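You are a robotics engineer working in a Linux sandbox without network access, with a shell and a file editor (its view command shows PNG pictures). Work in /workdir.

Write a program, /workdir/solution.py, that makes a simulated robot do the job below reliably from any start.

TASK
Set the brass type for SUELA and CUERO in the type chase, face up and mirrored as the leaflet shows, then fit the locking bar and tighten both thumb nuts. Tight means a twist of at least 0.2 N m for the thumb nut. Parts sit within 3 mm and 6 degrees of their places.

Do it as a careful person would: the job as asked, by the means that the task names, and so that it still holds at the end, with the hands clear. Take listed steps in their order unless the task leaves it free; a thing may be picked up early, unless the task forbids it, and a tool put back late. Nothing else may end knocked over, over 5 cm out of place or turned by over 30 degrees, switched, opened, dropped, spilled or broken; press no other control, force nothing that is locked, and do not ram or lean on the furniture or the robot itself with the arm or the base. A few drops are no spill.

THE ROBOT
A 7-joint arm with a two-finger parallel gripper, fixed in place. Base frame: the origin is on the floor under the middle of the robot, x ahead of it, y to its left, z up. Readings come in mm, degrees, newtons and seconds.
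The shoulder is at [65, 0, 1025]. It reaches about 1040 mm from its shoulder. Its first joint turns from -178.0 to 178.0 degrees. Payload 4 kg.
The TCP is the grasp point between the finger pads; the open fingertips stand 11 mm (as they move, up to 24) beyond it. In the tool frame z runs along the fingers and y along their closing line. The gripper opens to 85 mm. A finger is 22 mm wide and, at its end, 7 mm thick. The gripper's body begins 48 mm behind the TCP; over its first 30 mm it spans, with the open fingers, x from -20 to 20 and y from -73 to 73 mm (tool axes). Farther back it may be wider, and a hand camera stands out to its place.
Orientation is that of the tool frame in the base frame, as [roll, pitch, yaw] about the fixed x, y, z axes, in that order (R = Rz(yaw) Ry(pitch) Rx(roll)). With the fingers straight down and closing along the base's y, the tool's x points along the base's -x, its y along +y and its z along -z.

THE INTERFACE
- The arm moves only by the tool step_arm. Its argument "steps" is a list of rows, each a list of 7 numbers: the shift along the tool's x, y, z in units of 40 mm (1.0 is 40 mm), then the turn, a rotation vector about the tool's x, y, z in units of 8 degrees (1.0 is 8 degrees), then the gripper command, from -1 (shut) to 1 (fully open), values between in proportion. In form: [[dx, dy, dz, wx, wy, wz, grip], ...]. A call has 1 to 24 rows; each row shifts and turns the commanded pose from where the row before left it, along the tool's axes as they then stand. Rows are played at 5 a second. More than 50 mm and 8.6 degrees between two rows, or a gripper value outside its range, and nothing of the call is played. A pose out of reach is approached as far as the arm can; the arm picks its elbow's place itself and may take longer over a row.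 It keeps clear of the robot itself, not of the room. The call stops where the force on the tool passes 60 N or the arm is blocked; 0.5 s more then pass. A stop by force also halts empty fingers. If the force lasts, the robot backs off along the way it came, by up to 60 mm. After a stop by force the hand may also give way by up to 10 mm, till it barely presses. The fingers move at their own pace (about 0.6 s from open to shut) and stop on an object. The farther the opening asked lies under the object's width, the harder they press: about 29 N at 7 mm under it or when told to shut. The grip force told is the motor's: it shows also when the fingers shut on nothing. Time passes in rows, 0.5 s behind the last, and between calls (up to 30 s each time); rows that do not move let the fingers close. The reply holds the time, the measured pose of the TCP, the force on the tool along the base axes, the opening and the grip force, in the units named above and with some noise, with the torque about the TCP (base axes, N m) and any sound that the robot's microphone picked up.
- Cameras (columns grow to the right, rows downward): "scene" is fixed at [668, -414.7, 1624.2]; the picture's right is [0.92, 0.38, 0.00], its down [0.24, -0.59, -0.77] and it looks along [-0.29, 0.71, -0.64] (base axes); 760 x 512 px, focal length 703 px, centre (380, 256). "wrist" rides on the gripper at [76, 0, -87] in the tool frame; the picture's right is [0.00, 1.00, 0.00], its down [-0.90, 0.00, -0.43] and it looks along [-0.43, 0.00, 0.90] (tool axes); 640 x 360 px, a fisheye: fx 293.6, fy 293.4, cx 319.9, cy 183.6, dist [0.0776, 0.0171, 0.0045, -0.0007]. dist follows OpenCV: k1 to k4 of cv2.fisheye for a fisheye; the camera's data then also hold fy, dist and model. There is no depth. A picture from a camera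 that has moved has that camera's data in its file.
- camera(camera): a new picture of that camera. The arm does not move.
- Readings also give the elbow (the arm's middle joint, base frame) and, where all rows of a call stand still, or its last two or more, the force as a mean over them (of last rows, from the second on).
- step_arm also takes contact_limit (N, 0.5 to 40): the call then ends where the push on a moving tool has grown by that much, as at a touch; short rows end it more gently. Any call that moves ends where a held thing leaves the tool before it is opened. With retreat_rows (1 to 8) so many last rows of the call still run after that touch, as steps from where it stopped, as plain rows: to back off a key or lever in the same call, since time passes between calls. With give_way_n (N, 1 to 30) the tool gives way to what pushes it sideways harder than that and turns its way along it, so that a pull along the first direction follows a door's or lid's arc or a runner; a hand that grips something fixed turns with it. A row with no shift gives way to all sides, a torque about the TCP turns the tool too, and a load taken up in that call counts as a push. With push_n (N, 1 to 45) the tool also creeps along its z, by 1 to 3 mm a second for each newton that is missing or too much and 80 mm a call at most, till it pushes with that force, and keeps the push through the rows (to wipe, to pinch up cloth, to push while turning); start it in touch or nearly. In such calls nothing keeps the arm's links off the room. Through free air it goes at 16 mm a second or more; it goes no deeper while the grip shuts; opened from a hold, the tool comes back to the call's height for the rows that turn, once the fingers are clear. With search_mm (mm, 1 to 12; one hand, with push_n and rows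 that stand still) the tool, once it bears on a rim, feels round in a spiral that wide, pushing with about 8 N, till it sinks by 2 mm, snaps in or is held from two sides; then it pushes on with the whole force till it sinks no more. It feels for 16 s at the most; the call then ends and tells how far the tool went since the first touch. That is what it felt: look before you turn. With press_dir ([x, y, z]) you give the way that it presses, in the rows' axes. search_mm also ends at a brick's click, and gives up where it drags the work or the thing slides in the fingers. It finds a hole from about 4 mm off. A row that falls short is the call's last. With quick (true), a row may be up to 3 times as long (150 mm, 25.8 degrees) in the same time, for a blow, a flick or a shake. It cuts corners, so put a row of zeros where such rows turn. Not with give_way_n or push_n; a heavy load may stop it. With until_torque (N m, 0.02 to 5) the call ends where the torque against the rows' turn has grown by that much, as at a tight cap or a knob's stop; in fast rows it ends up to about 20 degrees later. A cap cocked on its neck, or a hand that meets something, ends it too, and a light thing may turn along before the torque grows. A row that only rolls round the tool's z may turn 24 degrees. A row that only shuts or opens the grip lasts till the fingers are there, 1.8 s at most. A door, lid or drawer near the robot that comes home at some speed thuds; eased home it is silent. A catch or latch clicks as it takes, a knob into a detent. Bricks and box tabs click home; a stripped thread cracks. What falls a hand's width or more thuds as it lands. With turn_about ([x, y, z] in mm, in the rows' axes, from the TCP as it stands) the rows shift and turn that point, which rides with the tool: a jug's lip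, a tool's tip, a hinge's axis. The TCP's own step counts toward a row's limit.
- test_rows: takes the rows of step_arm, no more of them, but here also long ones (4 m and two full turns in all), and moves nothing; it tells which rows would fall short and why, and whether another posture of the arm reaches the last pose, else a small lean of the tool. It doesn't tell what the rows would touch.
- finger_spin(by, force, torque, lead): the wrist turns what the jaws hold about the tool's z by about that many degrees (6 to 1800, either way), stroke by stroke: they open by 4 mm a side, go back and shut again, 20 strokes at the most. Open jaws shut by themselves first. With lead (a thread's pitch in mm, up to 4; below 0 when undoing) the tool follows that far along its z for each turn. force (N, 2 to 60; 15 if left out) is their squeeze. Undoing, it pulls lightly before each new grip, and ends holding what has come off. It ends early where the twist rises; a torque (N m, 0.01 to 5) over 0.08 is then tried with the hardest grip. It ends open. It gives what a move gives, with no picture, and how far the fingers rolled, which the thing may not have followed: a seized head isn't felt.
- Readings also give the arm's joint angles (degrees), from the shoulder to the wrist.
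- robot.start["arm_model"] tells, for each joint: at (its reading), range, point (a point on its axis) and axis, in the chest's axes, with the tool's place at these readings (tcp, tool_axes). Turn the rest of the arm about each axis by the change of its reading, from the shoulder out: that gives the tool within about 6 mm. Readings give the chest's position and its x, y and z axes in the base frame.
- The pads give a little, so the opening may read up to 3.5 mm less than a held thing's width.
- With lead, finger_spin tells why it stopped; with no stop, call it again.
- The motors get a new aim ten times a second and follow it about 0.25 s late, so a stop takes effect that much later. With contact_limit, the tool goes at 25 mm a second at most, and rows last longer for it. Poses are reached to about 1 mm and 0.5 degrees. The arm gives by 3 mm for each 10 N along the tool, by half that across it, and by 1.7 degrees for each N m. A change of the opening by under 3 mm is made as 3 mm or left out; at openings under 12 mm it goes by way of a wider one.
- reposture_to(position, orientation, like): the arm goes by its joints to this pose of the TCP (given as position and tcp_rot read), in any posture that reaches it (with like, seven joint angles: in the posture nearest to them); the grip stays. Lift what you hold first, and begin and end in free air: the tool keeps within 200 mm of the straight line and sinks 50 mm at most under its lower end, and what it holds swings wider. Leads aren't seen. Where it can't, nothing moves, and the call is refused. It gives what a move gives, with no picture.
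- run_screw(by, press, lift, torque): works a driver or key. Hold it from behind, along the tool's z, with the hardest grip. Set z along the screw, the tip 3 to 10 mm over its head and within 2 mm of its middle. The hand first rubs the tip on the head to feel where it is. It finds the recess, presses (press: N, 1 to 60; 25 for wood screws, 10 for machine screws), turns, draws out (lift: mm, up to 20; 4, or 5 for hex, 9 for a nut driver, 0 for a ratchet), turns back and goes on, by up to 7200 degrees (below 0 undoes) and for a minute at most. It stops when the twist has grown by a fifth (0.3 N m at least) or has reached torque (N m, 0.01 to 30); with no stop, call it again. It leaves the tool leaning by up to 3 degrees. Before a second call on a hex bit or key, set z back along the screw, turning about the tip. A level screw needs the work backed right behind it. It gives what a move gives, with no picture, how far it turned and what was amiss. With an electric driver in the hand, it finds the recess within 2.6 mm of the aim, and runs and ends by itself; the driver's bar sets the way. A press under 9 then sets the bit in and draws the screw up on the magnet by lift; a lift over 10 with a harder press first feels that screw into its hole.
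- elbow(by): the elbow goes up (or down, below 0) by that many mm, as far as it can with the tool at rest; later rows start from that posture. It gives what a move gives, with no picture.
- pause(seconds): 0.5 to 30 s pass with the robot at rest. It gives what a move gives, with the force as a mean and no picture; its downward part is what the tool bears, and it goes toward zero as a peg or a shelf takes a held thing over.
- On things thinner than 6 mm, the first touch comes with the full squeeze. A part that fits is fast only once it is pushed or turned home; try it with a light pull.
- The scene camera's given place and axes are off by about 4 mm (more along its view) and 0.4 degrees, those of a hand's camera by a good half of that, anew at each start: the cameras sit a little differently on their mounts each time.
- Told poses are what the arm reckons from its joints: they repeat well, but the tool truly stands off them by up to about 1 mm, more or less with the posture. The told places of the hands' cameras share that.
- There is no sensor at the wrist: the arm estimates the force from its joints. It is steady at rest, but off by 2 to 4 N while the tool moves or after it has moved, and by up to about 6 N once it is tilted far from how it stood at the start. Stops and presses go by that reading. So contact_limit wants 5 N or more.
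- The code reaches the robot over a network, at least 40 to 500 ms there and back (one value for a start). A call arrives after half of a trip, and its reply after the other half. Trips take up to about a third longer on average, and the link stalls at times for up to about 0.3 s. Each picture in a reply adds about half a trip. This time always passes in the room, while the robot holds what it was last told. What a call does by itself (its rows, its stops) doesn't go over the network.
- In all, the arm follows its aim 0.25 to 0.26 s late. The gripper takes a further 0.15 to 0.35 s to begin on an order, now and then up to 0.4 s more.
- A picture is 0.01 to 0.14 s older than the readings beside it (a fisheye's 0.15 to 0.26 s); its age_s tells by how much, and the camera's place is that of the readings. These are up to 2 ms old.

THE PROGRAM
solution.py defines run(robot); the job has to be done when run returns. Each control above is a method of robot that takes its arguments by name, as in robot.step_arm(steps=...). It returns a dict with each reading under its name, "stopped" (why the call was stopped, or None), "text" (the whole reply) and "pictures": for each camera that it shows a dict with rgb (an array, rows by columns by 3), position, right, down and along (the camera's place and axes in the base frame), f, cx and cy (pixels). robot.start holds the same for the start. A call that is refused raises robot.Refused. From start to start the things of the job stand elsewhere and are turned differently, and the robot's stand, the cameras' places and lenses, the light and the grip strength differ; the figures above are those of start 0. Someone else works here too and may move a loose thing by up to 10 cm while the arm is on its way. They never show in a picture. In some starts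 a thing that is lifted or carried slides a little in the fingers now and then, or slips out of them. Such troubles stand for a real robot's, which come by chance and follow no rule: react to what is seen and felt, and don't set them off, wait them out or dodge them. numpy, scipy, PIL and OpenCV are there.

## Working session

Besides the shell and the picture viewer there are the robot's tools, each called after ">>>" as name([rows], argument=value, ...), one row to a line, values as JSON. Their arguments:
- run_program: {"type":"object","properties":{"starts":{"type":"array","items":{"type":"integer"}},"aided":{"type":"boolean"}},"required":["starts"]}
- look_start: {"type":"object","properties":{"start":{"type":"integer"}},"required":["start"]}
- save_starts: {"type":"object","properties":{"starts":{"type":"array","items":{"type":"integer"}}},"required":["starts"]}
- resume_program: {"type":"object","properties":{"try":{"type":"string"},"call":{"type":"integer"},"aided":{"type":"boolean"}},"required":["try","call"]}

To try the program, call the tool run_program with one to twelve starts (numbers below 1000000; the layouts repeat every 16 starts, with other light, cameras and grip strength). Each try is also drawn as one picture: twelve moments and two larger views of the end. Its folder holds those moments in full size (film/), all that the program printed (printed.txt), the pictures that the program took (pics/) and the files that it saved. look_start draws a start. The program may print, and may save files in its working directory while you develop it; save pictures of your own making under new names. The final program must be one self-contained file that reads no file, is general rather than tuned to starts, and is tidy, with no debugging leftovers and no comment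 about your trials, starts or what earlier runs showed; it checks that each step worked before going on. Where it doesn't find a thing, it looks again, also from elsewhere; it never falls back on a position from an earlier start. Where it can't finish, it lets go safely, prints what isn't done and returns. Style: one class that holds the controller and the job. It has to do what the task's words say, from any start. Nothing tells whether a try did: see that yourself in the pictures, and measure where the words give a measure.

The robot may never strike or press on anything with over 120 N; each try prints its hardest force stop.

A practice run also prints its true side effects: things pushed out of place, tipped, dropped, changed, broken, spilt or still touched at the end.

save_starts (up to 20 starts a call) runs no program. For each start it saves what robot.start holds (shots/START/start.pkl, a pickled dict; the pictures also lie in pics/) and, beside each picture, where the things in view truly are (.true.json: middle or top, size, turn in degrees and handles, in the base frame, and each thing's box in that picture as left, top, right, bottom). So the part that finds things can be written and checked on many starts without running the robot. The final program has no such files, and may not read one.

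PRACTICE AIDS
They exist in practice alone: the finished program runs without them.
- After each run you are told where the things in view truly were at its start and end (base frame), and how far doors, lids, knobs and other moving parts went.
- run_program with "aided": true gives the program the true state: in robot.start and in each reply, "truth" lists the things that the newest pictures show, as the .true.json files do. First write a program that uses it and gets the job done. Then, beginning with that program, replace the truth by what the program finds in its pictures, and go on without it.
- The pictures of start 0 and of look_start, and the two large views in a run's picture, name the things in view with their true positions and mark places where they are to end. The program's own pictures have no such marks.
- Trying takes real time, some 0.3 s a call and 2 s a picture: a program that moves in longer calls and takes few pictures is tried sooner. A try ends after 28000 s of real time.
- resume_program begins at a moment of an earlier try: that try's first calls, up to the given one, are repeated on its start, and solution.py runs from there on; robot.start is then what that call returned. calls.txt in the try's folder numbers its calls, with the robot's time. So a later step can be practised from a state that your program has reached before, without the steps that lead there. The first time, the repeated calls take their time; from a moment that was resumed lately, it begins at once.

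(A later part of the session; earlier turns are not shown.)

```bash
cd /workdir; ls; cat dev/build.sh; wc -l src/main.py; sed -n 1,420p src/main.py
```

```text
dev
log.txt
pics
runs
shots
solution.py
src
start0
cd /workdir; cat src/main.py dev/tail.py > solution.py; python -c "import ast;ast.parse(open('solution.py').read())"
1364 src/main.py
"""Set SUELA and CUERO in the type chase, fit the locking bar and tighten both thumb nuts.

Lengths are in mm and angles in degrees. A thing is a record with its kind, the middle p of its
body and its axes R in the base frame. The chase's x runs along its rows, its y away from its handle.
"""
import itertools
from collections import Counter
from types import SimpleNamespace as Record

import cv2
import numpy as np
from scipy import ndimage
from scipy.optimize import least_squares
from scipy.spatial.transform import Rotation
from scipy.special import ndtr

X, Y, Z = np.eye(3)

# The robot.
SHOULDER = np.array([65., 0., 1025.])
UPPER_ARM, FOREARM = 421, 314
TOOL_LENGTH = 310           # from the wrist's middle to the TCP
REACH = 718                 # from the shoulder to the wrist's middle
TIP = 24                    # from the TCP to the tips of nearly shut fingers
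# Points on a finger as it opens and shuts: how far outside the thing gripped, and how far behind the tip.
FINGER = [(0, 0), (6, 0), (11.5, 0), (17.5, 6), (0, 12), (9, 12), (17.5, 14), (18, 24), (22, 36), (36, 48), (36, 64)]
BENCH_GUESS = 740           # where the search for the bench's height begins
MOUNT_LEEWAY = [6, 6, 6, .7, .7, .7]    # how far the wrist camera may sit off its told place and axes
CARRY = 92                  # height of the TCP over the bench on its ways
PITCHES = (0, 20, 28, 36, 44, 50, 55, -35)  # at which the hand still clears the bench

# The chase and its parts.
ROWS = [Record(word="SUELA", y=19., half=40.5), Record(word="CUERO", y=-19., half=41.9)]
POCKET_HALF_WIDTH, POCKET_DEPTH = 10.55, 7.
STUD_X, STUD_HEIGHT = 80., 22.
WIDTH = dict(S=15, U=17, E=14, L=13, A=19, C=16, R=16, O=18, M=20, T=13)
SIZE = {kind: np.array(size, float) for kind, size in dict(
    {char: (width, 20, 23) for char, width in WIDTH.items()},
    chase=(200, 80, 19), bar=(186, 16, 9), nut=(26, 26, 15)).items()}
RELIEF, STROKE = 1.5, 1.52  # height and half width of a letter's raised stroke
COLLAR = 6                  # how far a thumb nut's collar stands out under its disc
PARTS = Counter([*"SUELA", *"CUERO", "bar", "nut", "nut"])
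TWIST = 0.23                # N m that each thumb nut has to resist, with a margin over the 0.2 asked for

CORNERS = np.array(list(itertools.product((-.5, .5), repeat=3)))
SIDES = Rotation.from_rotvec([0 * X, 90 * X, 180 * X, -90 * X, 90 * Y, -90 * Y], degrees=True).as_matrix()
ON_LEVEL = np.array([[1, 0, 0, 0, 0, 0], [0, 1, 0, 0, 0, 0], [0, 0, 0, 0, 0, 1.]])


def turn(axis, degrees):
    return Rotation.from_rotvec(np.multiply(axis, degrees), degrees=True).as_matrix()


def turn_between(first, second):
    return Rotation.from_matrix(first.T @ second).as_rotvec(degrees=True)


def bearing(vector):
    return np.degrees(np.arctan2(vector[1], vector[0]))


def wrap(degrees):
    return (degrees + 180) % 360 - 180


def unit(vector):
    return vector / np.linalg.norm(vector, axis=-1, keepdims=True)


def at_height(point, z):
    return np.array([point[0], point[1], z])


def hand_axes(heading, pitch=0, roll=0):
    """Fingers down and the camera toward the heading; a pitch swings the fingertips that way."""
    return turn(Z, heading) @ turn(Y, -pitch) @ turn(X, 180 + roll)


def lattice(half, pitch):
    ticks = np.arange(-round(half / pitch), round(half / pitch) + 1) * pitch
    x, y = np.meshgrid(ticks, ticks)
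    return np.stack([x, y, 0 * x], -1)


def ring(radius, count):
    angles = np.arange(count) * 2 * np.pi / count
    return radius * np.column_stack([np.cos(angles), np.sin(angles), 0 * angles])


def arc(x, y, a, b, start, end):
    angles = np.radians(np.linspace(start, end, 40))
    return list(zip(x + a * np.cos(angles), y + b * np.sin(angles)))


STROKES = {
    "S": [arc(0, 3.5, 4.7, 3.5, 26, 270) + arc(0, -3.5, 4.7, 3.5, 90, -154)],
    "U": [[(-5.8, 7)] + arc(0, -1.9, 5.8, 5.1, 180, 360) + [(5.8, 7)]],
    "E": [[(4.3, 7), (-4.3, 7), (-4.3, -7), (4.3, -7)], [(-4.3, 0), (2.2, 0)]],
    "L": [[(-3.9, 7), (-3.9, -7), (3.9, -7)]],
    "A": [[(-6.6, -6.9), (0, 6.9), (6.6, -6.9)], [(-4.5, -2.7), (4.5, -2.7)]],
    "C": [arc(.9, 0, 6, 7, 46, 314)],
    "R": [[(-5.1, -7), (-5.1, 7)] + arc(0, 3.2, 5.1, 3.8, 90, -90) + [(-5.1, -.6)], [(0, -.6), (5.1, -7)]],
    "O": [arc(0, 0, 6.2, 7, 0, 360)],
    "M": [[(-7.5, -7), (-7.5, 7), (0, -2.6), (7.5, 7), (7.5, -7)]],
    "T": [[(-3.4, 7), (3.4, 7)], [(0, 7), (0, -7)]],
}


class TypeSetter:
    """The arm's controller, its eyes and the job. A step that fails raises RuntimeError."""

    def __init__(self, robot):
        self.robot = robot
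        self.gap = 85.
        self.held = None            # the thing in the fingers, with its pose in the tool frame
        self.read(robot.start, anew=True)
        self.eye = (robot.start["pictures"]["wrist"]["position"] - self.p) @ self.R
        self.mount = np.zeros(6)    # shift and turn of the wrist camera from its told place
        self.level = BENCH_GUESS
        self.chase = None
        self.loose = []             # parts that stand about on the bench
        self.fitted = []            # parts in the chase, with their poses in its frame
        self.mirages = []           # parts seen from afar that a close look did not bear out
        self.missed = []            # grasps that came to nothing
        self.handled = False        # whether any part has been in the fingers
        self.white = {}
        self.random = np.random.default_rng(0)
        self.glyphs = {char: self.draw_glyph(strokes) for char, strokes in STROKES.items()}
        self.outlines = self.draw_outlines()
        self.solids = {kind: self.draw_solid(kind) for kind in SIZE}

    # ------------------------------------------------------------------ the arm

    def read(self, reply, anew=False):
        """Take in a reply; anew, the commanded pose is taken to be the measured one."""
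        self.reply = reply
        self.p = np.array(reply["position"], float)
        self.R = Rotation.from_euler("xyz", reply["tcp_rot"], degrees=True).as_matrix()
        if anew or np.linalg.norm(self.p - self.aim) > 4:
            self.aim, self.aim_R = self.p, self.R
        else:
            self.aim = self.aim + .2 * (self.p - self.aim)
            self.aim_R = self.aim_R @ turn(turn_between(self.aim_R, self.R), .5)
        if self.held and reply["opening"] < self.held.width - 4:
            kind, self.held = self.held.kind, None
            raise RuntimeError(f"{kind} slipped out of the fingers")

    def play(self, path, **options):
        """Go through the poses of a path; tell whether a touch ended the move."""
        for first in range(0, len(path), 24):
            rows = []
            for p, R in path[first:first + 24]:
                rows.append(np.r_[(p - self.aim) @ self.aim_R / 40, turn_between(self.aim_R, R) / 8,
                                  self.gap / 42.5 - 1].tolist())
                self.aim, self.aim_R = p, R
            reply = self.robot.step_arm(steps=rows, **options)
            self.read(reply, anew=bool(reply["stopped"]) or "push_n" in options)
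            if reply["stopped"]:
                if not options:
                    raise RuntimeError(reply["stopped"])
                return True
        return False

    def glide(self, p, R=None, step=None, **options):
        """Go straight to a pose."""
        start, start_R = self.aim, self.aim_R
        spin = turn_between(start_R, start_R if R is None else R)
        step = step or (25 if self.held else 45)
        count = int(np.ceil(max(np.linalg.norm(p - start) / step, np.linalg.norm(spin) / 7, 1)))
        return self.play([(start + (p - start) * share, start_R @ turn(spin, share))
                          for share in np.arange(1, count + 1) / count], **options)

    def feel(self, p, R=None, step=1.5, limit=6):
        """Creep to a pose; tell whether the tool touched something on its way."""
        return self.glide(p, R, step, contact_limit=limit)

    def roll(self, degrees, step=22, **options):
        """Roll the hand about its fingers."""
        angles = np.linspace(0, degrees, 2 + int(abs(degrees) / step))[1:]
        return self.play([(self.aim, self.aim_R @ turn(Z, angle)) for angle in angles], **options)

    def grip(self, gap):
        self.gap = gap
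        self.play([(self.aim, self.aim_R)])

    def rise(self):
        if self.aim[2] < self.level + CARRY - 2:
            self.glide(at_height(self.aim, self.level + CARRY), step=15)

    @staticmethod
    def wrist(p, R):
        """The wrist's place from the shoulder, and the hand's heading from the arm's plane, at a pose."""
        arm = p - TOOL_LENGTH * R[:, 2] - SHOULDER
        return arm, wrap(bearing(R[:, 0]) - bearing(arm))

    def reachable(self, p, R):
        """Whether the arm spans a pose, and a leaning hand keeps the last joint off its stops."""
        arm, twist = self.wrist(at_height(p, max(p[2], self.level + CARRY)), R)
        span = np.linalg.norm(arm)
        if span > REACH or np.hypot(*arm[:2]) < 255 or abs(twist) > 163:
            return False
        droop = np.arccos((span ** 2 + FOREARM ** 2 - UPPER_ARM ** 2) / (2 * span * FOREARM)) - np.arcsin(arm[2] / span)
        forearm = np.cos(droop) * unit(at_height(arm, 0)) - np.sin(droop) * Z
        return R[2, 2] < -.9 or max(abs(twist) + 15, abs(bearing(forearm @ R))) < 140

    def travel(self, p, R):
        """Go to a pose over the tops of things; the hand turns at the end that is nearer to the robot."""
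        self.rise()
        over = at_height(p, max(p[2], self.level + CARRY))
        (arm, twist), (goal_arm, goal_twist) = self.wrist(self.aim, self.aim_R), self.wrist(over, R)
        joints = self.reply["joint angles"]
        awkward = abs(joints[2]) > 25 or joints[1] < -10
        if abs(goal_twist - twist) > 20 or awkward and np.linalg.norm(goal_arm - arm) > 70:
            hub = min(arm, goal_arm, key=lambda a: np.hypot(*a[:2]))
            azimuth = bearing(hub)
            hub = at_height(SHOULDER + hub * min(1, 620 / np.hypot(*hub[:2])), max(over[2], self.aim[2]))
            self.glide(hub, hand_axes(azimuth + twist))
            angles = Rotation.from_matrix(hand_axes(azimuth + goal_twist)).as_euler("xyz", degrees=True)
            try:
                self.read(self.robot.reposture_to(position=hub.tolist(), orientation=angles.tolist(),
                                                  like=[float(azimuth), 30, 0, 90, 0, 60, float(goal_twist)]), anew=True)
            except self.robot.Refused:
                self.play([(hub, hand_axes(azimuth + step))
                           for step in np.linspace(twist, goal_twist, 2 + int(abs(goal_twist - twist) / 7))])
        self.glide(over, R)
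        if p[2] < over[2] - 1:
            self.glide(p, R, step=15)
        if np.linalg.norm(self.p - p) > 6 or np.linalg.norm(turn_between(self.R, R)) > 4:
            raise RuntimeError("the arm fell short of its goal")

    # ------------------------------------------------------------------ pictures

    def make_view(self, picture, name):
        """A picture with its camera, and the boxes that hide things in it."""
        gap, tip = self.reply["opening"], TIP - 13 * (self.reply["opening"] / 85) ** 3
        fingers = [(self.p + self.R @ [0, side * (gap / 2 + reach), tip - back - 40], self.R, np.array(size))
                   for side in (-1, 1) for reach, back, size in ((4, 0, (22, 8, 80)), (18, 24, (28, 36, 80)))]
        view = Record(name=name, rgb=np.asarray(picture["rgb"], np.float32), dist=picture.get("dist"),
                      told=self.p + self.R @ self.eye if name == "wrist" else np.array(picture["position"], float),
                      told_R=np.column_stack([picture["right"], picture["down"], picture["along"]]),
                      focal=np.array([picture["f"], picture.get("fy", picture["f"])]),
                      middle=np.array([picture["cx"], picture["cy"]]), fingers=fingers)
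        return self.mounted(view, self.mount if name == "wrist" else np.zeros(6))

    @staticmethod
    def mounted(view, mount):
        view.p, view.R = view.told + view.told_R @ mount[:3], view.told_R @ turn(mount[3:], 1)
        return view

    def look(self, name="wrist"):
        self.read(self.robot.pause(seconds=.5))
        return self.make_view(self.robot.camera(camera=name)["pictures"][name], name)

    @staticmethod
    def project(view, points):
        local = (points - view.p) @ view.R
        if view.dist is None:
            return view.middle + view.focal * local[..., :2] / np.maximum(local[..., 2:], 1)
        radius = np.hypot(local[..., :1], local[..., 1:2]) + 1e-9
        angle = np.arctan2(radius, local[..., 2:])
        bent = angle * np.polyval([*view.dist[::-1], 1], angle ** 2)
        return view.middle + view.focal * local[..., :2] * bent / radius

    def sample(self, view, points):
        """The colours at a grid of points; NaN outside the picture."""
        pixels = self.project(view, points).astype(np.float32)
        return cv2.remap(view.rgb, pixels, None, cv2.INTER_LINEAR, borderValue=(np.nan,) * 3)

    @staticmethod
    def hidden(view, points, boxes, margin=1.5):
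        """Which points lie behind any of the boxes (middle, axes, size)."""
        behind = np.zeros(points.shape[:-1], bool)
        for p, R, size in boxes:
            eye, rays, half = (view.p - p) @ R, (points - view.p) @ R + 1e-9, size / 2 + margin
            ends = np.stack([(-half - eye) / rays, (half - eye) / rays])
            behind |= ends.min(0).max(-1) < np.minimum(ends.max(0).min(-1), 1)
        return behind

    def tint(self, view, points):
        """Log colours at a grid of points, relative to the bare bench; unseen points are black."""
        colours = cv2.GaussianBlur(np.nan_to_num(self.sample(view, points)), (0, 0), .8)
        if view.name not in self.white:
            ring = lattice(170, 5)
            radius = np.linalg.norm(ring, axis=-1)
            around = self.sample(view, at_height(self.chase.p, self.level) + ring)[(radius > 110) & (radius < 170)]
            self.white[view.name] = np.nanmedian(around, 0)
        return np.log((colours + 3) / (self.white[view.name] + 3))

    # ------------------------------------------------------------------ the bench

    def map_cells(self):
        return at_height(self.map_middle, self.level) + lattice(520, 2.5)

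    def bare_bench(self, view):
        """Where on the map the picture shows bare bench."""
        tint = self.tint(view, self.map_cells())
        light = tint.mean(2)
        hue = np.linalg.norm(cv2.GaussianBlur(tint - light[..., None], (0, 0), 1.5), axis=2)
        rough = cv2.morphologyEx(light, cv2.MORPH_GRADIENT, np.ones((3, 3)))
        bare = ndimage.binary_opening((abs(light) < .5) & (hue < .04) & (rough < .08), np.ones((3, 3)))
        labels, count = ndimage.label(bare)
        return labels == 1 + np.argmax(np.bincount(labels.ravel(), minlength=count + 2)[1:])

    def map_bench(self, view):
        """Add a picture to the map that tells how far a place lies off the open bench."""
        self.bench = self.bench | self.bare_bench(view)
        near = ndimage.binary_fill_holes(ndimage.distance_transform_edt(~self.bench) < 20)
        self.off_bench = 2.5 * ndimage.distance_transform_edt(ndimage.distance_transform_edt(near) < 20)
        cells = lattice(520, 2.5)
        behind, aside = cells @ self.back, cells @ np.cross(self.back, Z)
        self.depth = behind[(self.off_bench > 0) & (behind > 60) & (abs(aside) < 160)].min(initial=400)

    def on_map(self, chart, points):
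        cells = (np.atleast_2d(points) - self.map_middle + 520) / 2.5
        return ndimage.map_coordinates(chart, [cells[:, 1], cells[:, 0]], order=1, mode="nearest")

    def overhang(self, points):
        """How far points reach over whatever stands behind the work."""
        return (points - self.map_middle) @ self.back - self.depth

    # ------------------------------------------------------------------ chase, bar and nuts: by their outlines

    @staticmethod
    def draw_outlines():
        """Per kind, rows of: a point on a top edge, its outward normal and the depth of the wall under it."""
        def box(y, half_x, half_y, outward, wall, corner):
            for side in (-1, 1):
                for x in np.linspace(corner - half_x, half_x - corner, int(half_x / 3.5)):
                    yield x, y + side * half_y, 0, side * outward, wall
                for across in np.linspace(corner - half_y, half_y - corner, max(4, int(half_y / 3))):
                    yield side * half_x, y + across, side * outward, 0, wall

        def circle(x, radius, outward, wall, count):
            for cos, sin, _ in ring(1, count):
                yield x + radius * cos, radius * sin, outward * cos, outward * sin, wall

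        edges = dict(
            chase=[box(0, 100, 40, 1, 18, 8)] + [box(r.y, r.half, POCKET_HALF_WIDTH, -1, 6, 4) for r in ROWS],
            bar=[box(0, 93, 8, 1, 9, 4)] + [circle(x, 4.2, -1, 9, 10) for x in (-STUD_X, STUD_X)],
            nut=[circle(0, 12.8, 1, 15, 28), circle(0, 3.3, -1, 15, 8)])
        return {kind: np.insert([row for part in parts for row in part], [2, 4], [SIZE[kind][2] / 2, 0], axis=1)
                for kind, parts in edges.items()}

    def search_outline(self, view, kind, middle, half, count=1, pitch=2.):
        """The likeliest poses of a chase, bar or nut on the bench round a place."""
        height = SIZE[kind][2]
        grid = at_height(middle, self.level + height) + lattice(half, pitch)
        colours = np.log(cv2.GaussianBlur(np.nan_to_num(self.sample(view, grid)), (0, 0), .7) + 3)
        light = colours.mean(2)
        edges = np.tanh(np.hypot(*np.gradient(light)) / .05)
        if kind == "bar":
            on_bench = self.on_map(self.off_bench, grid.reshape(-1, 3)).reshape(edges.shape) == 0
            edges *= ndimage.binary_erosion(on_bench, iterations=4)
        stencil = lattice(130, pitch)
        x, y = stencil[..., 0], stencil[..., 1]
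        offsets = stencil[..., None, :2] - self.outlines[kind][:, :2]
        normals = self.outlines[kind][:, 3:5]
        across, along = (offsets * normals).sum(-1), (offsets * normals[:, ::-1] * [1, -1]).sum(-1)
        drawing = (np.exp(-.5 * (across / pitch) ** 2) * (abs(along) < 4)).max(-1)
        if kind == "chase":
            red = np.clip(3 * (colours[..., 0] - colours[..., 1]) - .6, 0, 1)
            handle = 2. * ((abs(x) < 8) & (y < -55) & (y > -125))
            layers, yaws, box = [(edges, drawing), (red, handle)], range(0, 360, 3), (abs(x) < 112) & (y < 52)
        elif kind == "bar":
            layers, yaws, box = [(edges, drawing)], range(0, 180, 2), (abs(x) < 103) & (abs(y) < 20)
        else:
            dark = np.clip(ndimage.percentile_filter(light, 70, int(50 / pitch)) - light, 0, .6)
            layers, yaws, box = [(dark, 1. * (np.hypot(x, y) < 13))], [0], np.hypot(x, y) < 24
        kernels = [np.float32((pattern - pattern[box].mean()) * box) for _, pattern in layers]
        best, best_yaw = np.full(light.shape, -np.inf), np.zeros(light.shape)
        for yaw in yaws:
            spin = cv2.getRotationMatrix2D((len(x) // 2,) * 2, -yaw, 1)
            score = sum(cv2.filter2D(np.float32(layer), -1, cv2.warpAffine(kernel, spin, x.shape),
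                                     borderType=cv2.BORDER_CONSTANT) for (layer, _), kernel in zip(layers, kernels))
            best_yaw[score > best] = yaw
            best = np.maximum(best, score)
        peaks = np.argwhere(best == ndimage.maximum_filter(best, int(25 / pitch)))
        peaks = sorted(map(tuple, peaks), key=lambda cell: -best[cell])[:count]
        return [Record(kind=kind, p=grid[cell] - height / 2 * Z, R=turn(Z, best_yaw[cell])) for cell in peaks]

    def find_edges(self, view, thing, reach, boxes):
        """Where a thing's edges lie in a picture, within reach pixels of where its pose puts them.

        Returns the pixels, the edges' normals there, which were found and which were in sight."""
        outline, up = self.outlines[thing.kind], thing.R[:, 2]
        points, normals = thing.p + outline[:, :3] @ thing.R.T, outline[:, 3:6] @ thing.R.T
        pixels = self.project(view, points)
        along = unit(self.project(view, points + np.cross(up, normals)) - pixels)
        across = along[:, ::-1] * [-1, 1]

        def offset(shift):
            return ((self.project(view, points + shift) - pixels) * across).sum(1, keepdims=True)

        across *= np.sign(offset(normals))
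        bevel = offset(-.3 * normals)
        foot = np.maximum(np.maximum(offset(-outline[:, 6:] * up), offset(-.3 * up)), 0)
        steps = np.arange(-reach - 4, reach + 4.01, .25)
        length = 1 if thing.kind == "nut" else 3
        spots = (pixels[:, None, None] + steps[:, None, None] * across[:, None, None]
                 + np.arange(-length, length + 1)[:, None] * along[:, None, None])
        profiles = ndimage.map_coordinates(view.rgb.mean(2), [spots[..., 1], spots[..., 0]], order=1, cval=np.nan)
        window = np.arange(-4, 4.01, .25)
        top, beyond = ndtr(bevel - window), ndtr(window - foot)
        shapes = np.linalg.qr(np.stack([top + .25 * (1 - top - beyond), beyond + 1e-3 * window], 2))[0]
        cuts = np.lib.stride_tricks.sliding_window_view(profiles.mean(2), len(window), axis=1)
        spread = cuts.var(2) * len(window)
        score = (spread - (cuts ** 2).sum(2) + ((cuts @ shapes) ** 2).sum(2)) / (spread + 9 * len(window))
        seen = np.isfinite(score).all(1) & ~self.hidden(view, points, view.fingers + boxes)
        score = np.nan_to_num(score)
        peak = score.argmax(1).clip(1, score.shape[1] - 2)
        before, best, after = (score[np.arange(len(peak)), peak + k] for k in (-1, 0, 1))
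        shift = (peak + np.clip(.5 * (before - after) / (before - 2 * best + after - 1e-9), -1, 1)) * .25 - reach
        return pixels + shift[:, None] * across, across, seen & (best > .55) & (abs(shift) < reach - .3), seen

    @staticmethod
    def shifted(thing, motion):
        return Record(kind=thing.kind, p=thing.p + motion[:3], R=turn(motion[3:], 1) @ thing.R)

    def fit_outline(self, views, thing, reaches=(6, 4, 2, 2), freedom=ON_LEVEL, boxes=(), calibrate=False):
        """Fit a thing's pose to its edges, and the camera's mount with it if asked.
```

```bash
cd /workdir; sed -n 420,900p src/main.py
```

```text
        """Fit a thing's pose to its edges, and the camera's mount with it if asked.

        The result's score is the share of the edges in sight that lie where they should."""
        points, free = self.outlines[thing.kind][:, :3], len(freedom)
        values = np.r_[np.zeros(free), self.mount if calibrate else []]
        leeway = np.r_[np.full(free, 30), MOUNT_LEEWAY if calibrate else []]

        def misses(trial):
            posed = self.shifted(thing, trial[:free] @ freedom)
            placed = posed.p + points @ posed.R.T
            seeing = [self.mounted(view, trial[free:]) if calibrate else view for view in views]
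            return np.concatenate([((self.project(view, placed) - pixels) * across).sum(1)[found]
                                   for view, (pixels, across, found, _) in zip(seeing, edges)])

        def costs(trial):
            miss, scale = misses(trial), .2 * reach
            return np.r_[np.sign(miss) * scale * np.sqrt(np.log1p((miss / scale) ** 2)), trial / leeway]

        for reach in reaches:
            now = self.shifted(thing, values[:free] @ freedom)
            edges = [self.find_edges(view, now, reach, list(boxes)) for view in views]
            values = least_squares(costs, values, max_nfev=30).x
        result = self.shifted(thing, values[:free] @ freedom)
        result.score = (abs(misses(values)) < 1).sum() / max(sum(seen.sum() for *_, seen in edges), len(points) / 3)
        result.mount = values[free:]
        return result

    # ------------------------------------------------------------------ type: by a drawing of the block

    @staticmethod
    def draw_glyph(strokes):
        """The distance from the mirrored glyph's edge, ten cells to the millimetre."""
        sheet = np.full((301, 301), 255, np.uint8)
        lines = [np.int32(np.rint((np.array(stroke) * [-10, 10] + 150) * 8)) for stroke in strokes]
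        cv2.polylines(sheet, lines, False, 0, shift=3)
        return cv2.distanceTransform(sheet, cv2.DIST_L2, cv2.DIST_MASK_PRECISE) / 10 - STROKE

    def glyph_distance(self, char, points):
        cells = [points[..., 1] * 10 + 150, points[..., 0] * 10 + 150]
        return ndimage.map_coordinates(self.glyphs[char], cells, order=1, mode="nearest")

    def draw_block(self, block, eye, axes, rays, blur):
        """How much of each ray falls on the stroke, its flank, the block's three near faces and the ground."""
        def cover(corners):
            hull = corners[cv2.convexHull(np.float32(corners), returnPoints=False)[:, 0]]
            normals = (np.roll(hull, -1, 0) - hull)[:, ::-1] * [1, -1]
            normals /= np.linalg.norm(normals, axis=1, keepdims=True) + 1e-9
            return ndtr(((normals * hull).sum(1) - rays[:, :2] @ normals.T).min(1) / blur)

        size = SIZE[block.kind]
        corners = (block.p + (CORNERS * (size - RELIEF * Z) - RELIEF / 2 * Z) @ block.R.T - eye) @ axes
        corners = corners[:, :2] / corners[:, 2:] * rays[0, 2]
        eye, local = (eye - block.p) @ block.R, rays @ axes.T @ block.R
        facing = abs(eye) > size / 2
        body = cover(corners)
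        faces = np.array([cover(corners[CORNERS[:, k] * eye[k] >= 0]) * facing[k] for k in range(3)])
        faces *= body / (faces.sum(0) + 1e-6)
        depths = [self.glyph_distance(block.kind, eye + local * (size[2] / 2 - down - eye[2]) / local[:, 2:])
                  for down in (0, RELIEF / 2, RELIEF)]
        stroke, raised = (ndtr(-depth / blur) * (eye[2] > size[2] / 2) for depth in (depths[0], np.min(depths, 0)))
        return np.column_stack([stroke, raised - stroke, *(faces * (1 - raised)), (1 - body) * (1 - raised)])

    def fit_blocks(self, view, guesses, freedom=ON_LEVEL * [1, 1, 1, 4, 4, 4], boxes=(), face_only=False):
        """Fit guessed blocks to the same patch of a picture, each region with a free colour; the best comes first."""
        middle = np.mean([guess.p for guess in guesses], 0)
        distance, forward = np.linalg.norm(middle - view.p), unit(middle - view.p)
        right = unit(np.cross(view.R[:, 1], forward))
        axes = np.column_stack([right, np.cross(forward, right), forward])
        pixel = distance / view.focal[0]
        rays = lattice(24, max(pixel, .5)) + distance * Z
        colours, rays = self.sample(view, view.p + rays @ axes.T).reshape(-1, 3), rays.reshape(-1, 3)
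        drawings = np.array([self.draw_block(guess, view.p, axes, rays, 2) for guess in guesses])
        inside = drawings[..., [0, 1, 4]].sum(2).max(0) > .5 if face_only else drawings[..., 5].min(0) < .93
        use = inside & np.isfinite(colours[:, 0])
        use &= ~self.hidden(view, view.p + rays @ axes.T, view.fingers + list(boxes), .8)
        if use.sum() < .6 * inside.sum():
            return []
        rays, colours = rays[use], np.sqrt(colours[use] + 4)
        colours -= colours.mean(0)
        colours /= np.linalg.norm(colours)

        def misses(block):
            regions = self.draw_block(block, view.p, axes, rays, max(.95 * pixel, .35))
            regions = np.c_[regions, regions[:, :1] * rays[:, :2] / 10, regions[:, 5:] * rays[:, :2] / 10]
            block.shades = np.linalg.solve(regions.T @ regions + .5 * np.eye(10), regions.T @ colours)
            miss = (colours - regions @ block.shades).ravel()
            block.score = 1 - miss @ miss
            return miss

        def descend(block):
            miss = misses(block)
            for _ in range(10):
                slopes = np.column_stack([(misses(self.shifted(block, .1 * way)) - miss) / .1 for way in freedom])
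                step = -np.linalg.lstsq(slopes, miss, rcond=None)[0].clip(-1.5, 1.5)
                for stride in (2, 1, .4):
                    trial = self.shifted(block, stride * step @ freedom)
                    trial_miss = misses(trial)
                    if trial.score > block.score:
                        block, miss = trial, trial_miss
                        break
                if block is not trial or abs(step).max() < .02:
                    break
            return block

        return sorted((descend(self.shifted(guess, np.zeros(6))) for guess in guesses), key=lambda b: -b.score)

    def guess_type(self, view, spot, radius):
        """Rough poses of the letters that an upright block near a spot may be."""
        grid, face, best = lattice(12 + radius, .7), lattice(9.8, .7), {}
        stencils = {char: np.float32(ndtr(-self.glyph_distance(char, face[:, abs(face[0, :, 0]) <= width / 2]) / .7))
                    for char, width in WIDTH.items()}
        for yaw in range(0, 360, 6):
            R = turn(Z, yaw)
            red, _, blue = np.nan_to_num(self.sample(view, spot + grid @ R.T)).transpose(2, 0, 1)
            for (cue, patch), char in itertools.product(enumerate((blue, red - .75 * blue)), WIDTH):
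                _, score, _, cell = cv2.minMaxLoc(cv2.matchTemplate(patch, stencils[char], cv2.TM_CCOEFF_NORMED))
                if (cue, char) not in best or score > best[cue, char].score:
                    top = spot + R @ grid[tuple(np.add(cell[::-1], np.array(stencils[char].shape) // 2))]
                    best[cue, char] = Record(kind=char, p=top - SIZE[char][2] / 2 * Z, R=R, score=score)
        guesses = []
        for guess in sorted(best.values(), key=lambda guess: -guess.score):
            if len(guesses) < 6 and not any(guess.kind == other.kind and np.linalg.norm(guess.p - other.p) < 2
                                            and guess.R[:, 0] @ other.R[:, 0] > .95 for other in guesses):
                guesses.append(guess)
        for char, swing in (("O", 90), ("A", 120), ("A", -120)):
            guesses += [self.shifted(guess, np.r_[0, 0, 0, 0, 0, swing]) for guess in guesses if guess.kind == char][:1]
        return guesses

    def read_type(self, view, spot, radius=9, expected=()):
        """The upright letter whose face lies near a spot, or None; an expected letter wins a near tie."""
        fits = self.guess_type(view, spot, radius) + list(expected)
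        for count in (len(fits), 3):
            fits = fits and self.fit_blocks(view, fits[:count])
            fits.sort(key=lambda fit: -fit.score - .06 * any(fit.kind == block.kind for block in expected))
        faces = fits and self.fit_blocks(view, fits[:1], face_only=True)
        if not faces or (faces[0].shades[0] - faces[0].shades[4]).sum() < 0:
            return None
        block = fits[0]
        block.score = (block.score + faces[0].score) / 2
        brass = self.rate([view], [self.slopes(view, block.kind)], block.kind, block.p[None], block.R[None])[0]
        return block if block.score > .65 and brass > 30 else None

    def brass_spots(self, view, middle, half):
        """The middles of brass-coloured things round a place."""
        grid = at_height(middle, self.level + 12) + lattice(half, 1.5)
        tint = self.tint(view, grid)
        yellow = np.clip(tint[..., 1] - tint[..., 2], 0, .4) * (tint[..., 0] - tint[..., 1] < .4) * (tint[..., 0] > -1.7)
        yellow = cv2.GaussianBlur(np.float32(yellow), (0, 0), 4)
        return grid[(yellow == ndimage.maximum_filter(yellow, 11)) & (yellow > .08)]

    # ------------------------------------------------------------------ parts in any pose: by their silhouettes

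    @staticmethod
    def draw_solid(kind):
        """Pieces of a part's edges, as rows of: middle, stretch, and the normals of the faces left and right."""
        size = SIZE[kind]
        prisms = [(CORNERS[[0, 4, 6, 2]] * size * [1, 1, 0], -size[2] / 2, size[2] / 2)]
        if kind == "nut":
            prisms = [(ring(13, 14), COLLAR - size[2] / 2, size[2] / 2), (ring(6.2, 6), -size[2] / 2, COLLAR - size[2] / 2)]
        pieces = []
        for corners, low, high in prisms:
            sides = np.roll(corners, -1, 0) - corners
            normals = unit(np.cross(sides, Z))
            for corner, side, normal, before in zip(corners, sides, normals, np.roll(normals, 1, 0)):
                for z, edge, left, right in ((high, side, Z, normal), (low, side, normal, -Z),
                                             (low, (high - low) * Z, before, normal)):
                    count = max(1, round(np.linalg.norm(edge) / (8 if kind == "bar" else 4.5)))
                    pieces += [(corner + z * Z + edge * (k + .5) / count, edge / count, left, right) for k in range(count)]
        return np.array(pieces)

    def slopes(self, view, kind, boxes=()):
        """Per pixel, the slope toward a kind's colour and the run of any edge; blank where known things are."""
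        mask = np.ones(view.rgb.shape[:2], np.uint8)
        if kind not in WIDTH:
            cells = self.map_cells()
            near_chase = (abs((cells - self.in_chase(0, -35, 0)) @ self.chase.R) < [125, 105, 30]).all(-1)
            floor = ndimage.binary_erosion(self.bench | near_chase, iterations=2)
            borders = cv2.findContours(np.uint8(floor), cv2.RETR_LIST, cv2.CHAIN_APPROX_NONE)[0]
            mask = cv2.fillPoly(0 * mask, [np.int32(self.project(view, cells[line[:, 0, 1], line[:, 0, 0]]))
                                           for line in borders], 1)
            outline = self.outlines["chase"]
            points = np.vstack([outline[:, :3], outline[:, :3] - outline[:, 6:] * Z])
            along = 4 * np.tile(np.cross(outline[:, 3:6], Z), (2, 1))
            dashes = self.chase.p + np.stack([points - along, points + along], 1) @ self.chase.R.T
            cv2.polylines(mask, np.int32(np.rint(self.project(view, dashes))), False, 0, 3)
            boxes = [*boxes, self.handle()]
        for p, R, size in view.fingers + list(boxes):
            cv2.fillConvexPoly(mask, cv2.convexHull(np.int32(self.project(view, p + (CORNERS * (size + 2)) @ R.T))), 0)
        logs = np.log(cv2.GaussianBlur(view.rgb, (0, 0), .7) + 12)
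        colour = logs @ np.float32({"nut": [-1 / 3] * 3, "bar": [0] * 3}.get(kind, [-.5, 1.5, -1]))
        layers = []
        for layer, scale, power in ((colour, .08, 1), (logs.mean(2), .04, 2)):
            down, right = np.gradient(layer)
            strength, angle = np.tanh(np.hypot(right, down) / scale) * mask, power * np.arctan2(down, right)
            layers += [strength * np.cos(angle), strength * np.sin(angle)]
        return np.float32(np.dstack(layers))

    def rate(self, views, slopes, kind, p, R):
        """For many poses of a part, how many millimetres of its edges the pictures bear out."""
        solid, total = self.solids[kind], 0
        points, stretch, left, right = (solid[:, k] @ R.transpose(0, 2, 1) for k in range(4))
        points, sharp = points + p[:, None], (solid[:, 2] * solid[:, 3]).sum(1) < .3
        for view, slope in zip(views, slopes):
            start, end = self.project(view, points - stretch / 2), self.project(view, points + stretch / 2)
            dx, dy = np.moveaxis(end - start, -1, 0)
            sx, sy, cos, sin = np.moveaxis(cv2.remap(slope, np.float32(start + end) / 2, None, cv2.INTER_LINEAR), -1, 0)
            one, other = (((view.p - points) * normal).sum(-1) > 0 for normal in (left, right))
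            inward = (sx * dy - sy * dx) * (1. * one - other)
            lines = (cos * (dy ** 2 - dx ** 2) - 2 * sin * dx * dy) / (np.hypot(dx, dy) + 1e-6)
            lines *= np.where(sharp, one | other, one ^ other) * (1 if kind == "bar" else .3)
            total = total + (inward + lines).sum(1) * np.linalg.norm(view.p - p, axis=1) / view.focal[0]
        return total / len(views)

    def scatter(self, kind, places):
        """Poses in which a part may have come to rest at some places."""
        count = len(places)
        angles = self.random.uniform(-180, 180, (count, 3)) * [1, .08 if kind == "bar" else .5, 1]
        heights = self.level + self.random.uniform(4, 44, (count, 1)) * Z
        return places * [1, 1, 0] + heights * Z, Rotation.from_euler("xyz", angles, degrees=True).as_matrix()

    def search_pose(self, views, slopes, kind, spot):
        """The pose of a part near a spot that fits several views best, sought from coarse to fine."""
        p, R = self.scatter(kind, spot + self.random.normal(0, 16 if kind == "bar" else 6, (3000, 3)))
        levers = np.maximum(np.roll(SIZE[kind], 1), np.roll(SIZE[kind], 2)) / 3
        for blur, keep in ((6, 250), (4, 120), (2.5, 50), (1.5, 16), (.8, 4)):
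            blurred = [cv2.GaussianBlur(slope, (0, 0), blur) for slope in slopes]
            score = self.rate(views, blurred, kind, p, R)
            for _ in range(14):
                best = np.argsort(-score)[:keep]
                p, R, score = p[best], R[best], score[best]
                copies = max(1, 200 // keep)
                steps = self.random.normal(0, blur, (keep * copies, 6)) * self.random.uniform(.1, .5, (keep * copies, 1))
                steps *= self.random.random(steps.shape) < .6
                trial_p = np.repeat(p, copies, 0) + steps[:, :3]
                trial_R = np.repeat(R, copies, 0) @ Rotation.from_rotvec(steps[:, 3:] / levers).as_matrix()
                trial = self.rate(views, blurred, kind, trial_p, trial_R)
                best = trial.reshape(keep, copies).argmax(1) + np.arange(keep) * copies
                better = trial[best] > score
                p[better], R[better], score[better] = (each[best[better]] for each in (trial_p, trial_R, trial))
        best = score.argmax()
        return Record(kind=kind, p=p[best], R=R[best], score=score[best])

    def turn_to_face(self, views, block):
        """Give a block's z to the side that shows a glyph or, if none does, to the side least seen."""
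        marks = []
        for side in SIDES:
            size, R = abs(side.T) @ SIZE[block.kind], block.R @ side
            view = max(views, key=lambda view: unit(view.p - block.p) @ R[:, 2])
            facing = unit(view.p - block.p) @ R[:, 2]
            points = block.p + (lattice(.36, .018) * size + (size[2] / 2 - .7) * Z) @ R.T
            red = np.log(cv2.GaussianBlur(self.sample(view, points)[..., 0], (0, 0), 1) + 10)
            pattern = np.nan_to_num((red - cv2.GaussianBlur(red, (0, 0), 8)).std()) * (facing > .15)
            marks.append((max(pattern, .11), -facing))
        block.R = block.R @ SIDES[marks.index(max(marks))]

    # ------------------------------------------------------------------ finding the work

    def in_chase(self, x, y, over_plate):
        return self.chase.p + self.chase.R @ [x, y, SIZE["chase"][2] / 2 + over_plate]

    def handle(self):
        """The box of the chase's handle."""
        return self.in_chase(0, -84, -8), self.chase.R, np.array([20, 88, 22])

    def boxes(self):
        """The boxes of what is held and of the parts in the chase."""
        boxes = [(self.chase.p + self.chase.R @ part.p, self.chase.R, SIZE[part.kind]) for part in self.fitted]
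        if self.held:
            boxes.append((self.p + self.R @ self.held.p, self.R @ self.held.R, SIZE[self.held.kind]))
        return boxes

    def along_rows(self, p):
        """The hand's axes along the chase's rows at a place, the nearer way round first."""
        ways = [hand_axes(bearing(self.chase.R[:, 0]) + flip) for flip in (0, 180)]
        twist = self.wrist(self.aim, self.aim_R)[1]
        return sorted(ways, key=lambda R: (abs(self.wrist(p, R)[1]) > 140, abs(self.wrist(p, R)[1] - twist)))

    def within_reach(self, p):
        """The nearest place to p at its height that the upright hand reaches, clear of what stands behind the work."""
        p = p - max(0, self.overhang(p) + 25 - (p[2] - self.level - CARRY) / 2) * self.back
        arm = at_height(p - SHOULDER, 0)
        most = np.sqrt((REACH - 15) ** 2 - (p[2] + TOOL_LENGTH - SHOULDER[2]) ** 2)
        return at_height(SHOULDER + unit(arm) * np.clip(np.linalg.norm(arm), 300, most), p[2])

    def spot_chase(self, view):
        """The chase anywhere in a picture, or None."""
        middle = view.p + view.R[:, 2] * (self.level - view.p[2]) / view.R[2, 2]
        self.chase = self.chase or Record(p=middle, R=np.eye(3))
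        fit = self.fit_outline([view], self.search_outline(view, "chase", middle, 450)[0], (6, 4, 3, 2))
        return fit if fit.score > .35 else None

    def find_chase(self):
        """Find the chase roughly; where the scene camera does not show it, look from elsewhere."""
        view = self.make_view(self.robot.start["pictures"]["scene"], "scene")
        found = self.spot_chase(view)
        for swing in (35, -70, 35):
            if found:
                break
            spin = turn(Z, swing)
            self.travel(SHOULDER + spin @ (self.aim - SHOULDER), hand_axes(bearing(self.aim - SHOULDER) + swing))
            view = self.look("scene")
            found = self.spot_chase(view) or self.spot_chase(self.look())
        if not found:
            raise RuntimeError("the chase was not found")
        self.chase, self.map_middle, self.back, self.bench = found, found.p, found.R[:, 1], False
        self.map_bench(view)

    def locate_chase(self):
        """Look at the chase from well above, wherever it has got to."""
        for attempt in range(4):
            above = self.within_reach(self.in_chase(0, 0, 170))
            self.travel(above, self.along_rows(above)[attempt % 2])
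            view = self.look()
            fits = [self.fit_outline([view], guess, (8, 6, 4, 2, 2), boxes=self.boxes()[len(self.fitted):])
                    for guess in self.search_outline(view, "chase", self.chase.p, 250, 2)]
            best = max(fits, key=lambda fit: fit.score)
            if best.score > .35:
                self.chase = best
                return view
            self.chase = self.spot_chase(self.look("scene")) or self.chase
        raise RuntimeError("the chase was not found again")

    def calibrate(self):
        """Feel the chase's height, then fit its pose and the wrist camera's mount to views from three sides."""
        high = self.locate_chase()
        with_height = np.vstack([ON_LEVEL, np.eye(6)[2]])
        self.chase = self.fit_outline([high], self.chase, (8, 4, 2, 2), with_height)
        twist, first = self.wrist(self.aim, self.aim_R)[1], bearing(self.aim_R[:, 0])
        views = []
        for swing, shift in ((0, (-45, 20)), (0, (25, -20)), (90, (-20, 30)), (180, (25, -20)), (180, (-45, 20))):
            R = hand_axes(first - np.sign(twist) * swing)
            self.travel(self.in_chase(0, 0, 78) + R[:, :2] @ shift, R)
            views.append(self.look())
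        self.gap = 0
        self.travel(self.in_chase(0, 0, TIP + 14), R)
        if not self.feel(self.in_chase(0, 0, TIP - 12), limit=5):
            raise RuntimeError("the chase was not felt")
        self.level = self.p[2] - TIP - SIZE["chase"][2]
        self.chase.p = at_height(self.chase.p, self.level + SIZE["chase"][2] / 2)
        self.rise()
        fit = self.fit_outline(views, self.chase, (12, 8, 6, 4, 2, 2), calibrate=True)
        if fit.score < .5:
            raise RuntimeError("the views of the chase disagree")
        self.chase, self.mount = fit, fit.mount

    def check_chase(self, view):
        """Bring the chase's pose up to date from a close view."""
        fit = self.fit_outline([view], self.chase, boxes=self.boxes())
        if fit.score < .45:
            return False
        self.chase = fit
        return True

    def scan(self, view):
        """The parts that seem to stand on the bench in a view from above."""
        self.map_bench(view)
        middle, found = view.p + view.R[:, 2] * (self.level - view.p[2]) / view.R[2, 2], []
        for spot in self.brass_spots(view, middle, 380):
            if unit(view.p - spot)[2] > .65 and self.on_map(self.off_bench, spot)[0] < 25:
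                block = self.read_type(view, spot + (view.p - spot) * 11 / (view.p - spot)[2])
                found += [block] if block and block.score > .85 else []
        for kind, count, least in (("bar", 3, .6), ("nut", 5, .6)):
            fits = [self.fit_outline([view], guess, (4, 2, 2))
                    for guess in self.search_outline(view, kind, middle, 380, count)]
            found += [fit for fit in fits if fit.score > least]
        for thing in found:
            thing.stands, thing.sure, thing.clearness = True, False, thing.score + unit(view.p - thing.p)[2]
        return [thing for thing in found
                if self.on_map(self.off_bench, thing.p)[0] < 25 and not self.among(thing, self.mirages)
                and (abs((thing.p - self.chase.p) @ self.chase.R) > SIZE["chase"] / 2)[:2].any()]

    @staticmethod
    def among(thing, others):
        return any(other.kind == thing.kind and np.linalg.norm(other.p - thing.p) < 8 for other in others)

    def survey(self, close):
        """Add to the list of loose parts, from places high over the bench or, closely, from more and lower ones."""
        self.rise()
        self.grip(85)
        # The camera looks back from the hand's heading: first toward the end of the bench that is harder to reach.
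        R = sorted(self.along_rows(self.chase.p), key=lambda R: R[:, 0] @ (self.chase.p - SHOULDER))[close]
        way = np.sign(R[:, 0] @ self.chase.R[:, 0])
        places = [(way * x, 0) for x in (-270, -110, 50, 210)]
        if close:
            places = [(way * x, y) for y, order in ((-130, 1), (60, -1)) for x in range(-310, 260, 110)[::order]]
        views, found = [], list(self.loose)
        for x, y in places:
            self.travel(self.within_reach(at_height(self.in_chase(x, y, 0), self.level + (160 if close else 230))), R)
            views.append(self.look())
            found += self.scan(views[-1])
        self.loose = []
        for thing in sorted(found, key=lambda thing: -thing.clearness):
            if all(np.linalg.norm(thing.p - other.p) > (60 if thing.kind == other.kind == "bar" else 14)
                   for other in self.loose):
                self.loose.append(thing)
        return views

    def missing(self):
        return PARTS - Counter(part.kind for part in self.loose + self.fitted)

    def known_boxes(self):
        return self.boxes() + [(thing.p, thing.R, SIZE[thing.kind]) for thing in self.loose]

    def suspects(self, views):
        """Where the missing parts may lie, the likeliest first."""
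        places = (self.map_middle + lattice(380, 7)).reshape(-1, 3)
        places, found = places[self.on_map(self.off_bench, places) < 10], []
        for kind in {"C" if kind in WIDTH else kind for kind in self.missing()}:
            slopes = [self.slopes(view, kind, self.known_boxes()) for view in views]
            p, R = self.scatter(kind, places)
            score = self.rate(views, [cv2.GaussianBlur(slope, (0, 0), 4) for slope in slopes], kind, p, R)
            for _ in range(5):
                spot = p[score.argmax()]
                score[np.linalg.norm((p - spot)[:, :2], axis=1) < 15 + SIZE[kind][0] / 3] = -np.inf
                fit = self.search_pose(views, slopes, kind, spot)
                found += [] if self.among(fit, found) else [fit]
        return sorted(found, key=lambda fit: -fit.score / self.least_score(fit.kind))[:4]

    @staticmethod
    def least_score(kind):
        """How much of its silhouette a part shows in close views."""
        return {"bar": 270, "nut": 40}.get(kind, 32)

    def examine(self, thing):
        """See from four sides how a part lies near its supposed place; None if nothing like it is there."""
        self.rise()
        self.grip(85)
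        views, way = [], np.sign(self.wrist(self.aim, self.aim_R)[1]) or 1
        for swing, side in ((90, -85), (90, 85), (-90, -85), (-90, 85)):
            R = hand_axes(bearing(thing.p - SHOULDER) + way * swing)
            self.travel(self.within_reach(at_height(thing.p + side * R[:, 1], self.level + CARRY)), R)
            views.append(self.look())
        slopes = [self.slopes(view, thing.kind, self.known_boxes()) for view in views]
        fit = max((self.search_pose(views, slopes, kind, thing.p) for kind in ("LCA" if thing.kind in WIDTH else [thing.kind])),
                  key=lambda fit: fit.score)
        if fit.score < self.least_score(fit.kind):
            return None
        if fit.kind in WIDTH:
            self.turn_to_face(views, fit)
        elif fit.kind == "bar" and fit.R[2, 2] < 0:
            fit.R = fit.R @ turn(X, 180)
        elif fit.kind == "nut" and abs(fit.R[2, 2]) > .9:
            # A flat nut's collar hardly shows, but the height of its disc tells whether the collar is under it.
            disc = fit.p + COLLAR / 2 * fit.R[:, 2]
            if disc[2] < self.level + SIZE["nut"][2]:
                fit.R = turn(X, 180 * (disc[2] < self.level + SIZE["nut"][2] / 2))
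                fit.p = disc - COLLAR / 2 * fit.R[:, 2]
        height = self.level + SIZE[fit.kind][2] / 2
        fit.stands = fit.R[2, 2] > .99 and abs(fit.R[2, 0]) * SIZE[fit.kind][0] < 5 and abs(fit.p[2] - height) < 3
        if fit.stands and fit.kind in WIDTH:
            readings = [self.read_type(view, fit.p + SIZE[fit.kind][2] / 2 * Z, 5) for view in views]
            best = max(filter(None, readings), key=lambda block: block.score, default=None)
            return best and Record(kind=best.kind, p=best.p, R=best.R, stands=True)
        if fit.stands:
            fit.p, fit.R = at_height(fit.p, height), turn(Z, bearing(fit.R[:, 0]))
        return fit

    # ------------------------------------------------------------------ taking and putting down

    def clearance(self, p, R, width, thing):
        """The least distance from the hand, as it opens and shuts round a thing, to all else."""
        finger = [(x, width / 2 + y, TIP - back) for x in (-11, -4, 4, 11) for y, back in FINGER]
        body = itertools.product((-42, -20, 0, 20, 42, 65, 92), (0, 20, 40), (-80, -105, -130))
        half = np.array([*finger, *body])
        points = p + np.vstack([half, half * [1, -1, 1]]) @ R.T
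        boxes = [(other.p, other.R, SIZE[other.kind]) for other in self.loose + [self.chase] if other is not thing]
        boxes += [(self.chase.p + self.chase.R @ part.p, self.chase.R, SIZE[part.kind]) for part in self.fitted]
        boxes += [(self.in_chase(x, 0, STUD_HEIGHT / 2), self.chase.R, (9, 9, STUD_HEIGHT)) for x in (-STUD_X, STUD_X)]
        middles, axes, sizes = map(np.array, zip(self.handle(), *boxes))
        return (abs((points - middles[:, None]) @ axes) - sizes[:, None] / 2).max(2).min()

    def hand_cost(self, p, R, width, thing=None):
        """How awkward a pose of the hand at the bench is; infinite where the arm does not get there."""
        twist = self.wrist(p, R)[1]
        if not self.reachable(p, R):
            return np.inf
        sides = p + np.array([[96, 0, -87], [0, 60, -60], [0, -60, -60], [0, 0, -260]]) @ R.T
        return (abs(twist - self.wrist(self.aim, self.aim_R)[1]) / 100 + 3 * max(0, self.overhang(sides).max() - 25)
                + 20 * max(0, 3 - self.clearance(p, R, width, thing)))

    @staticmethod
```

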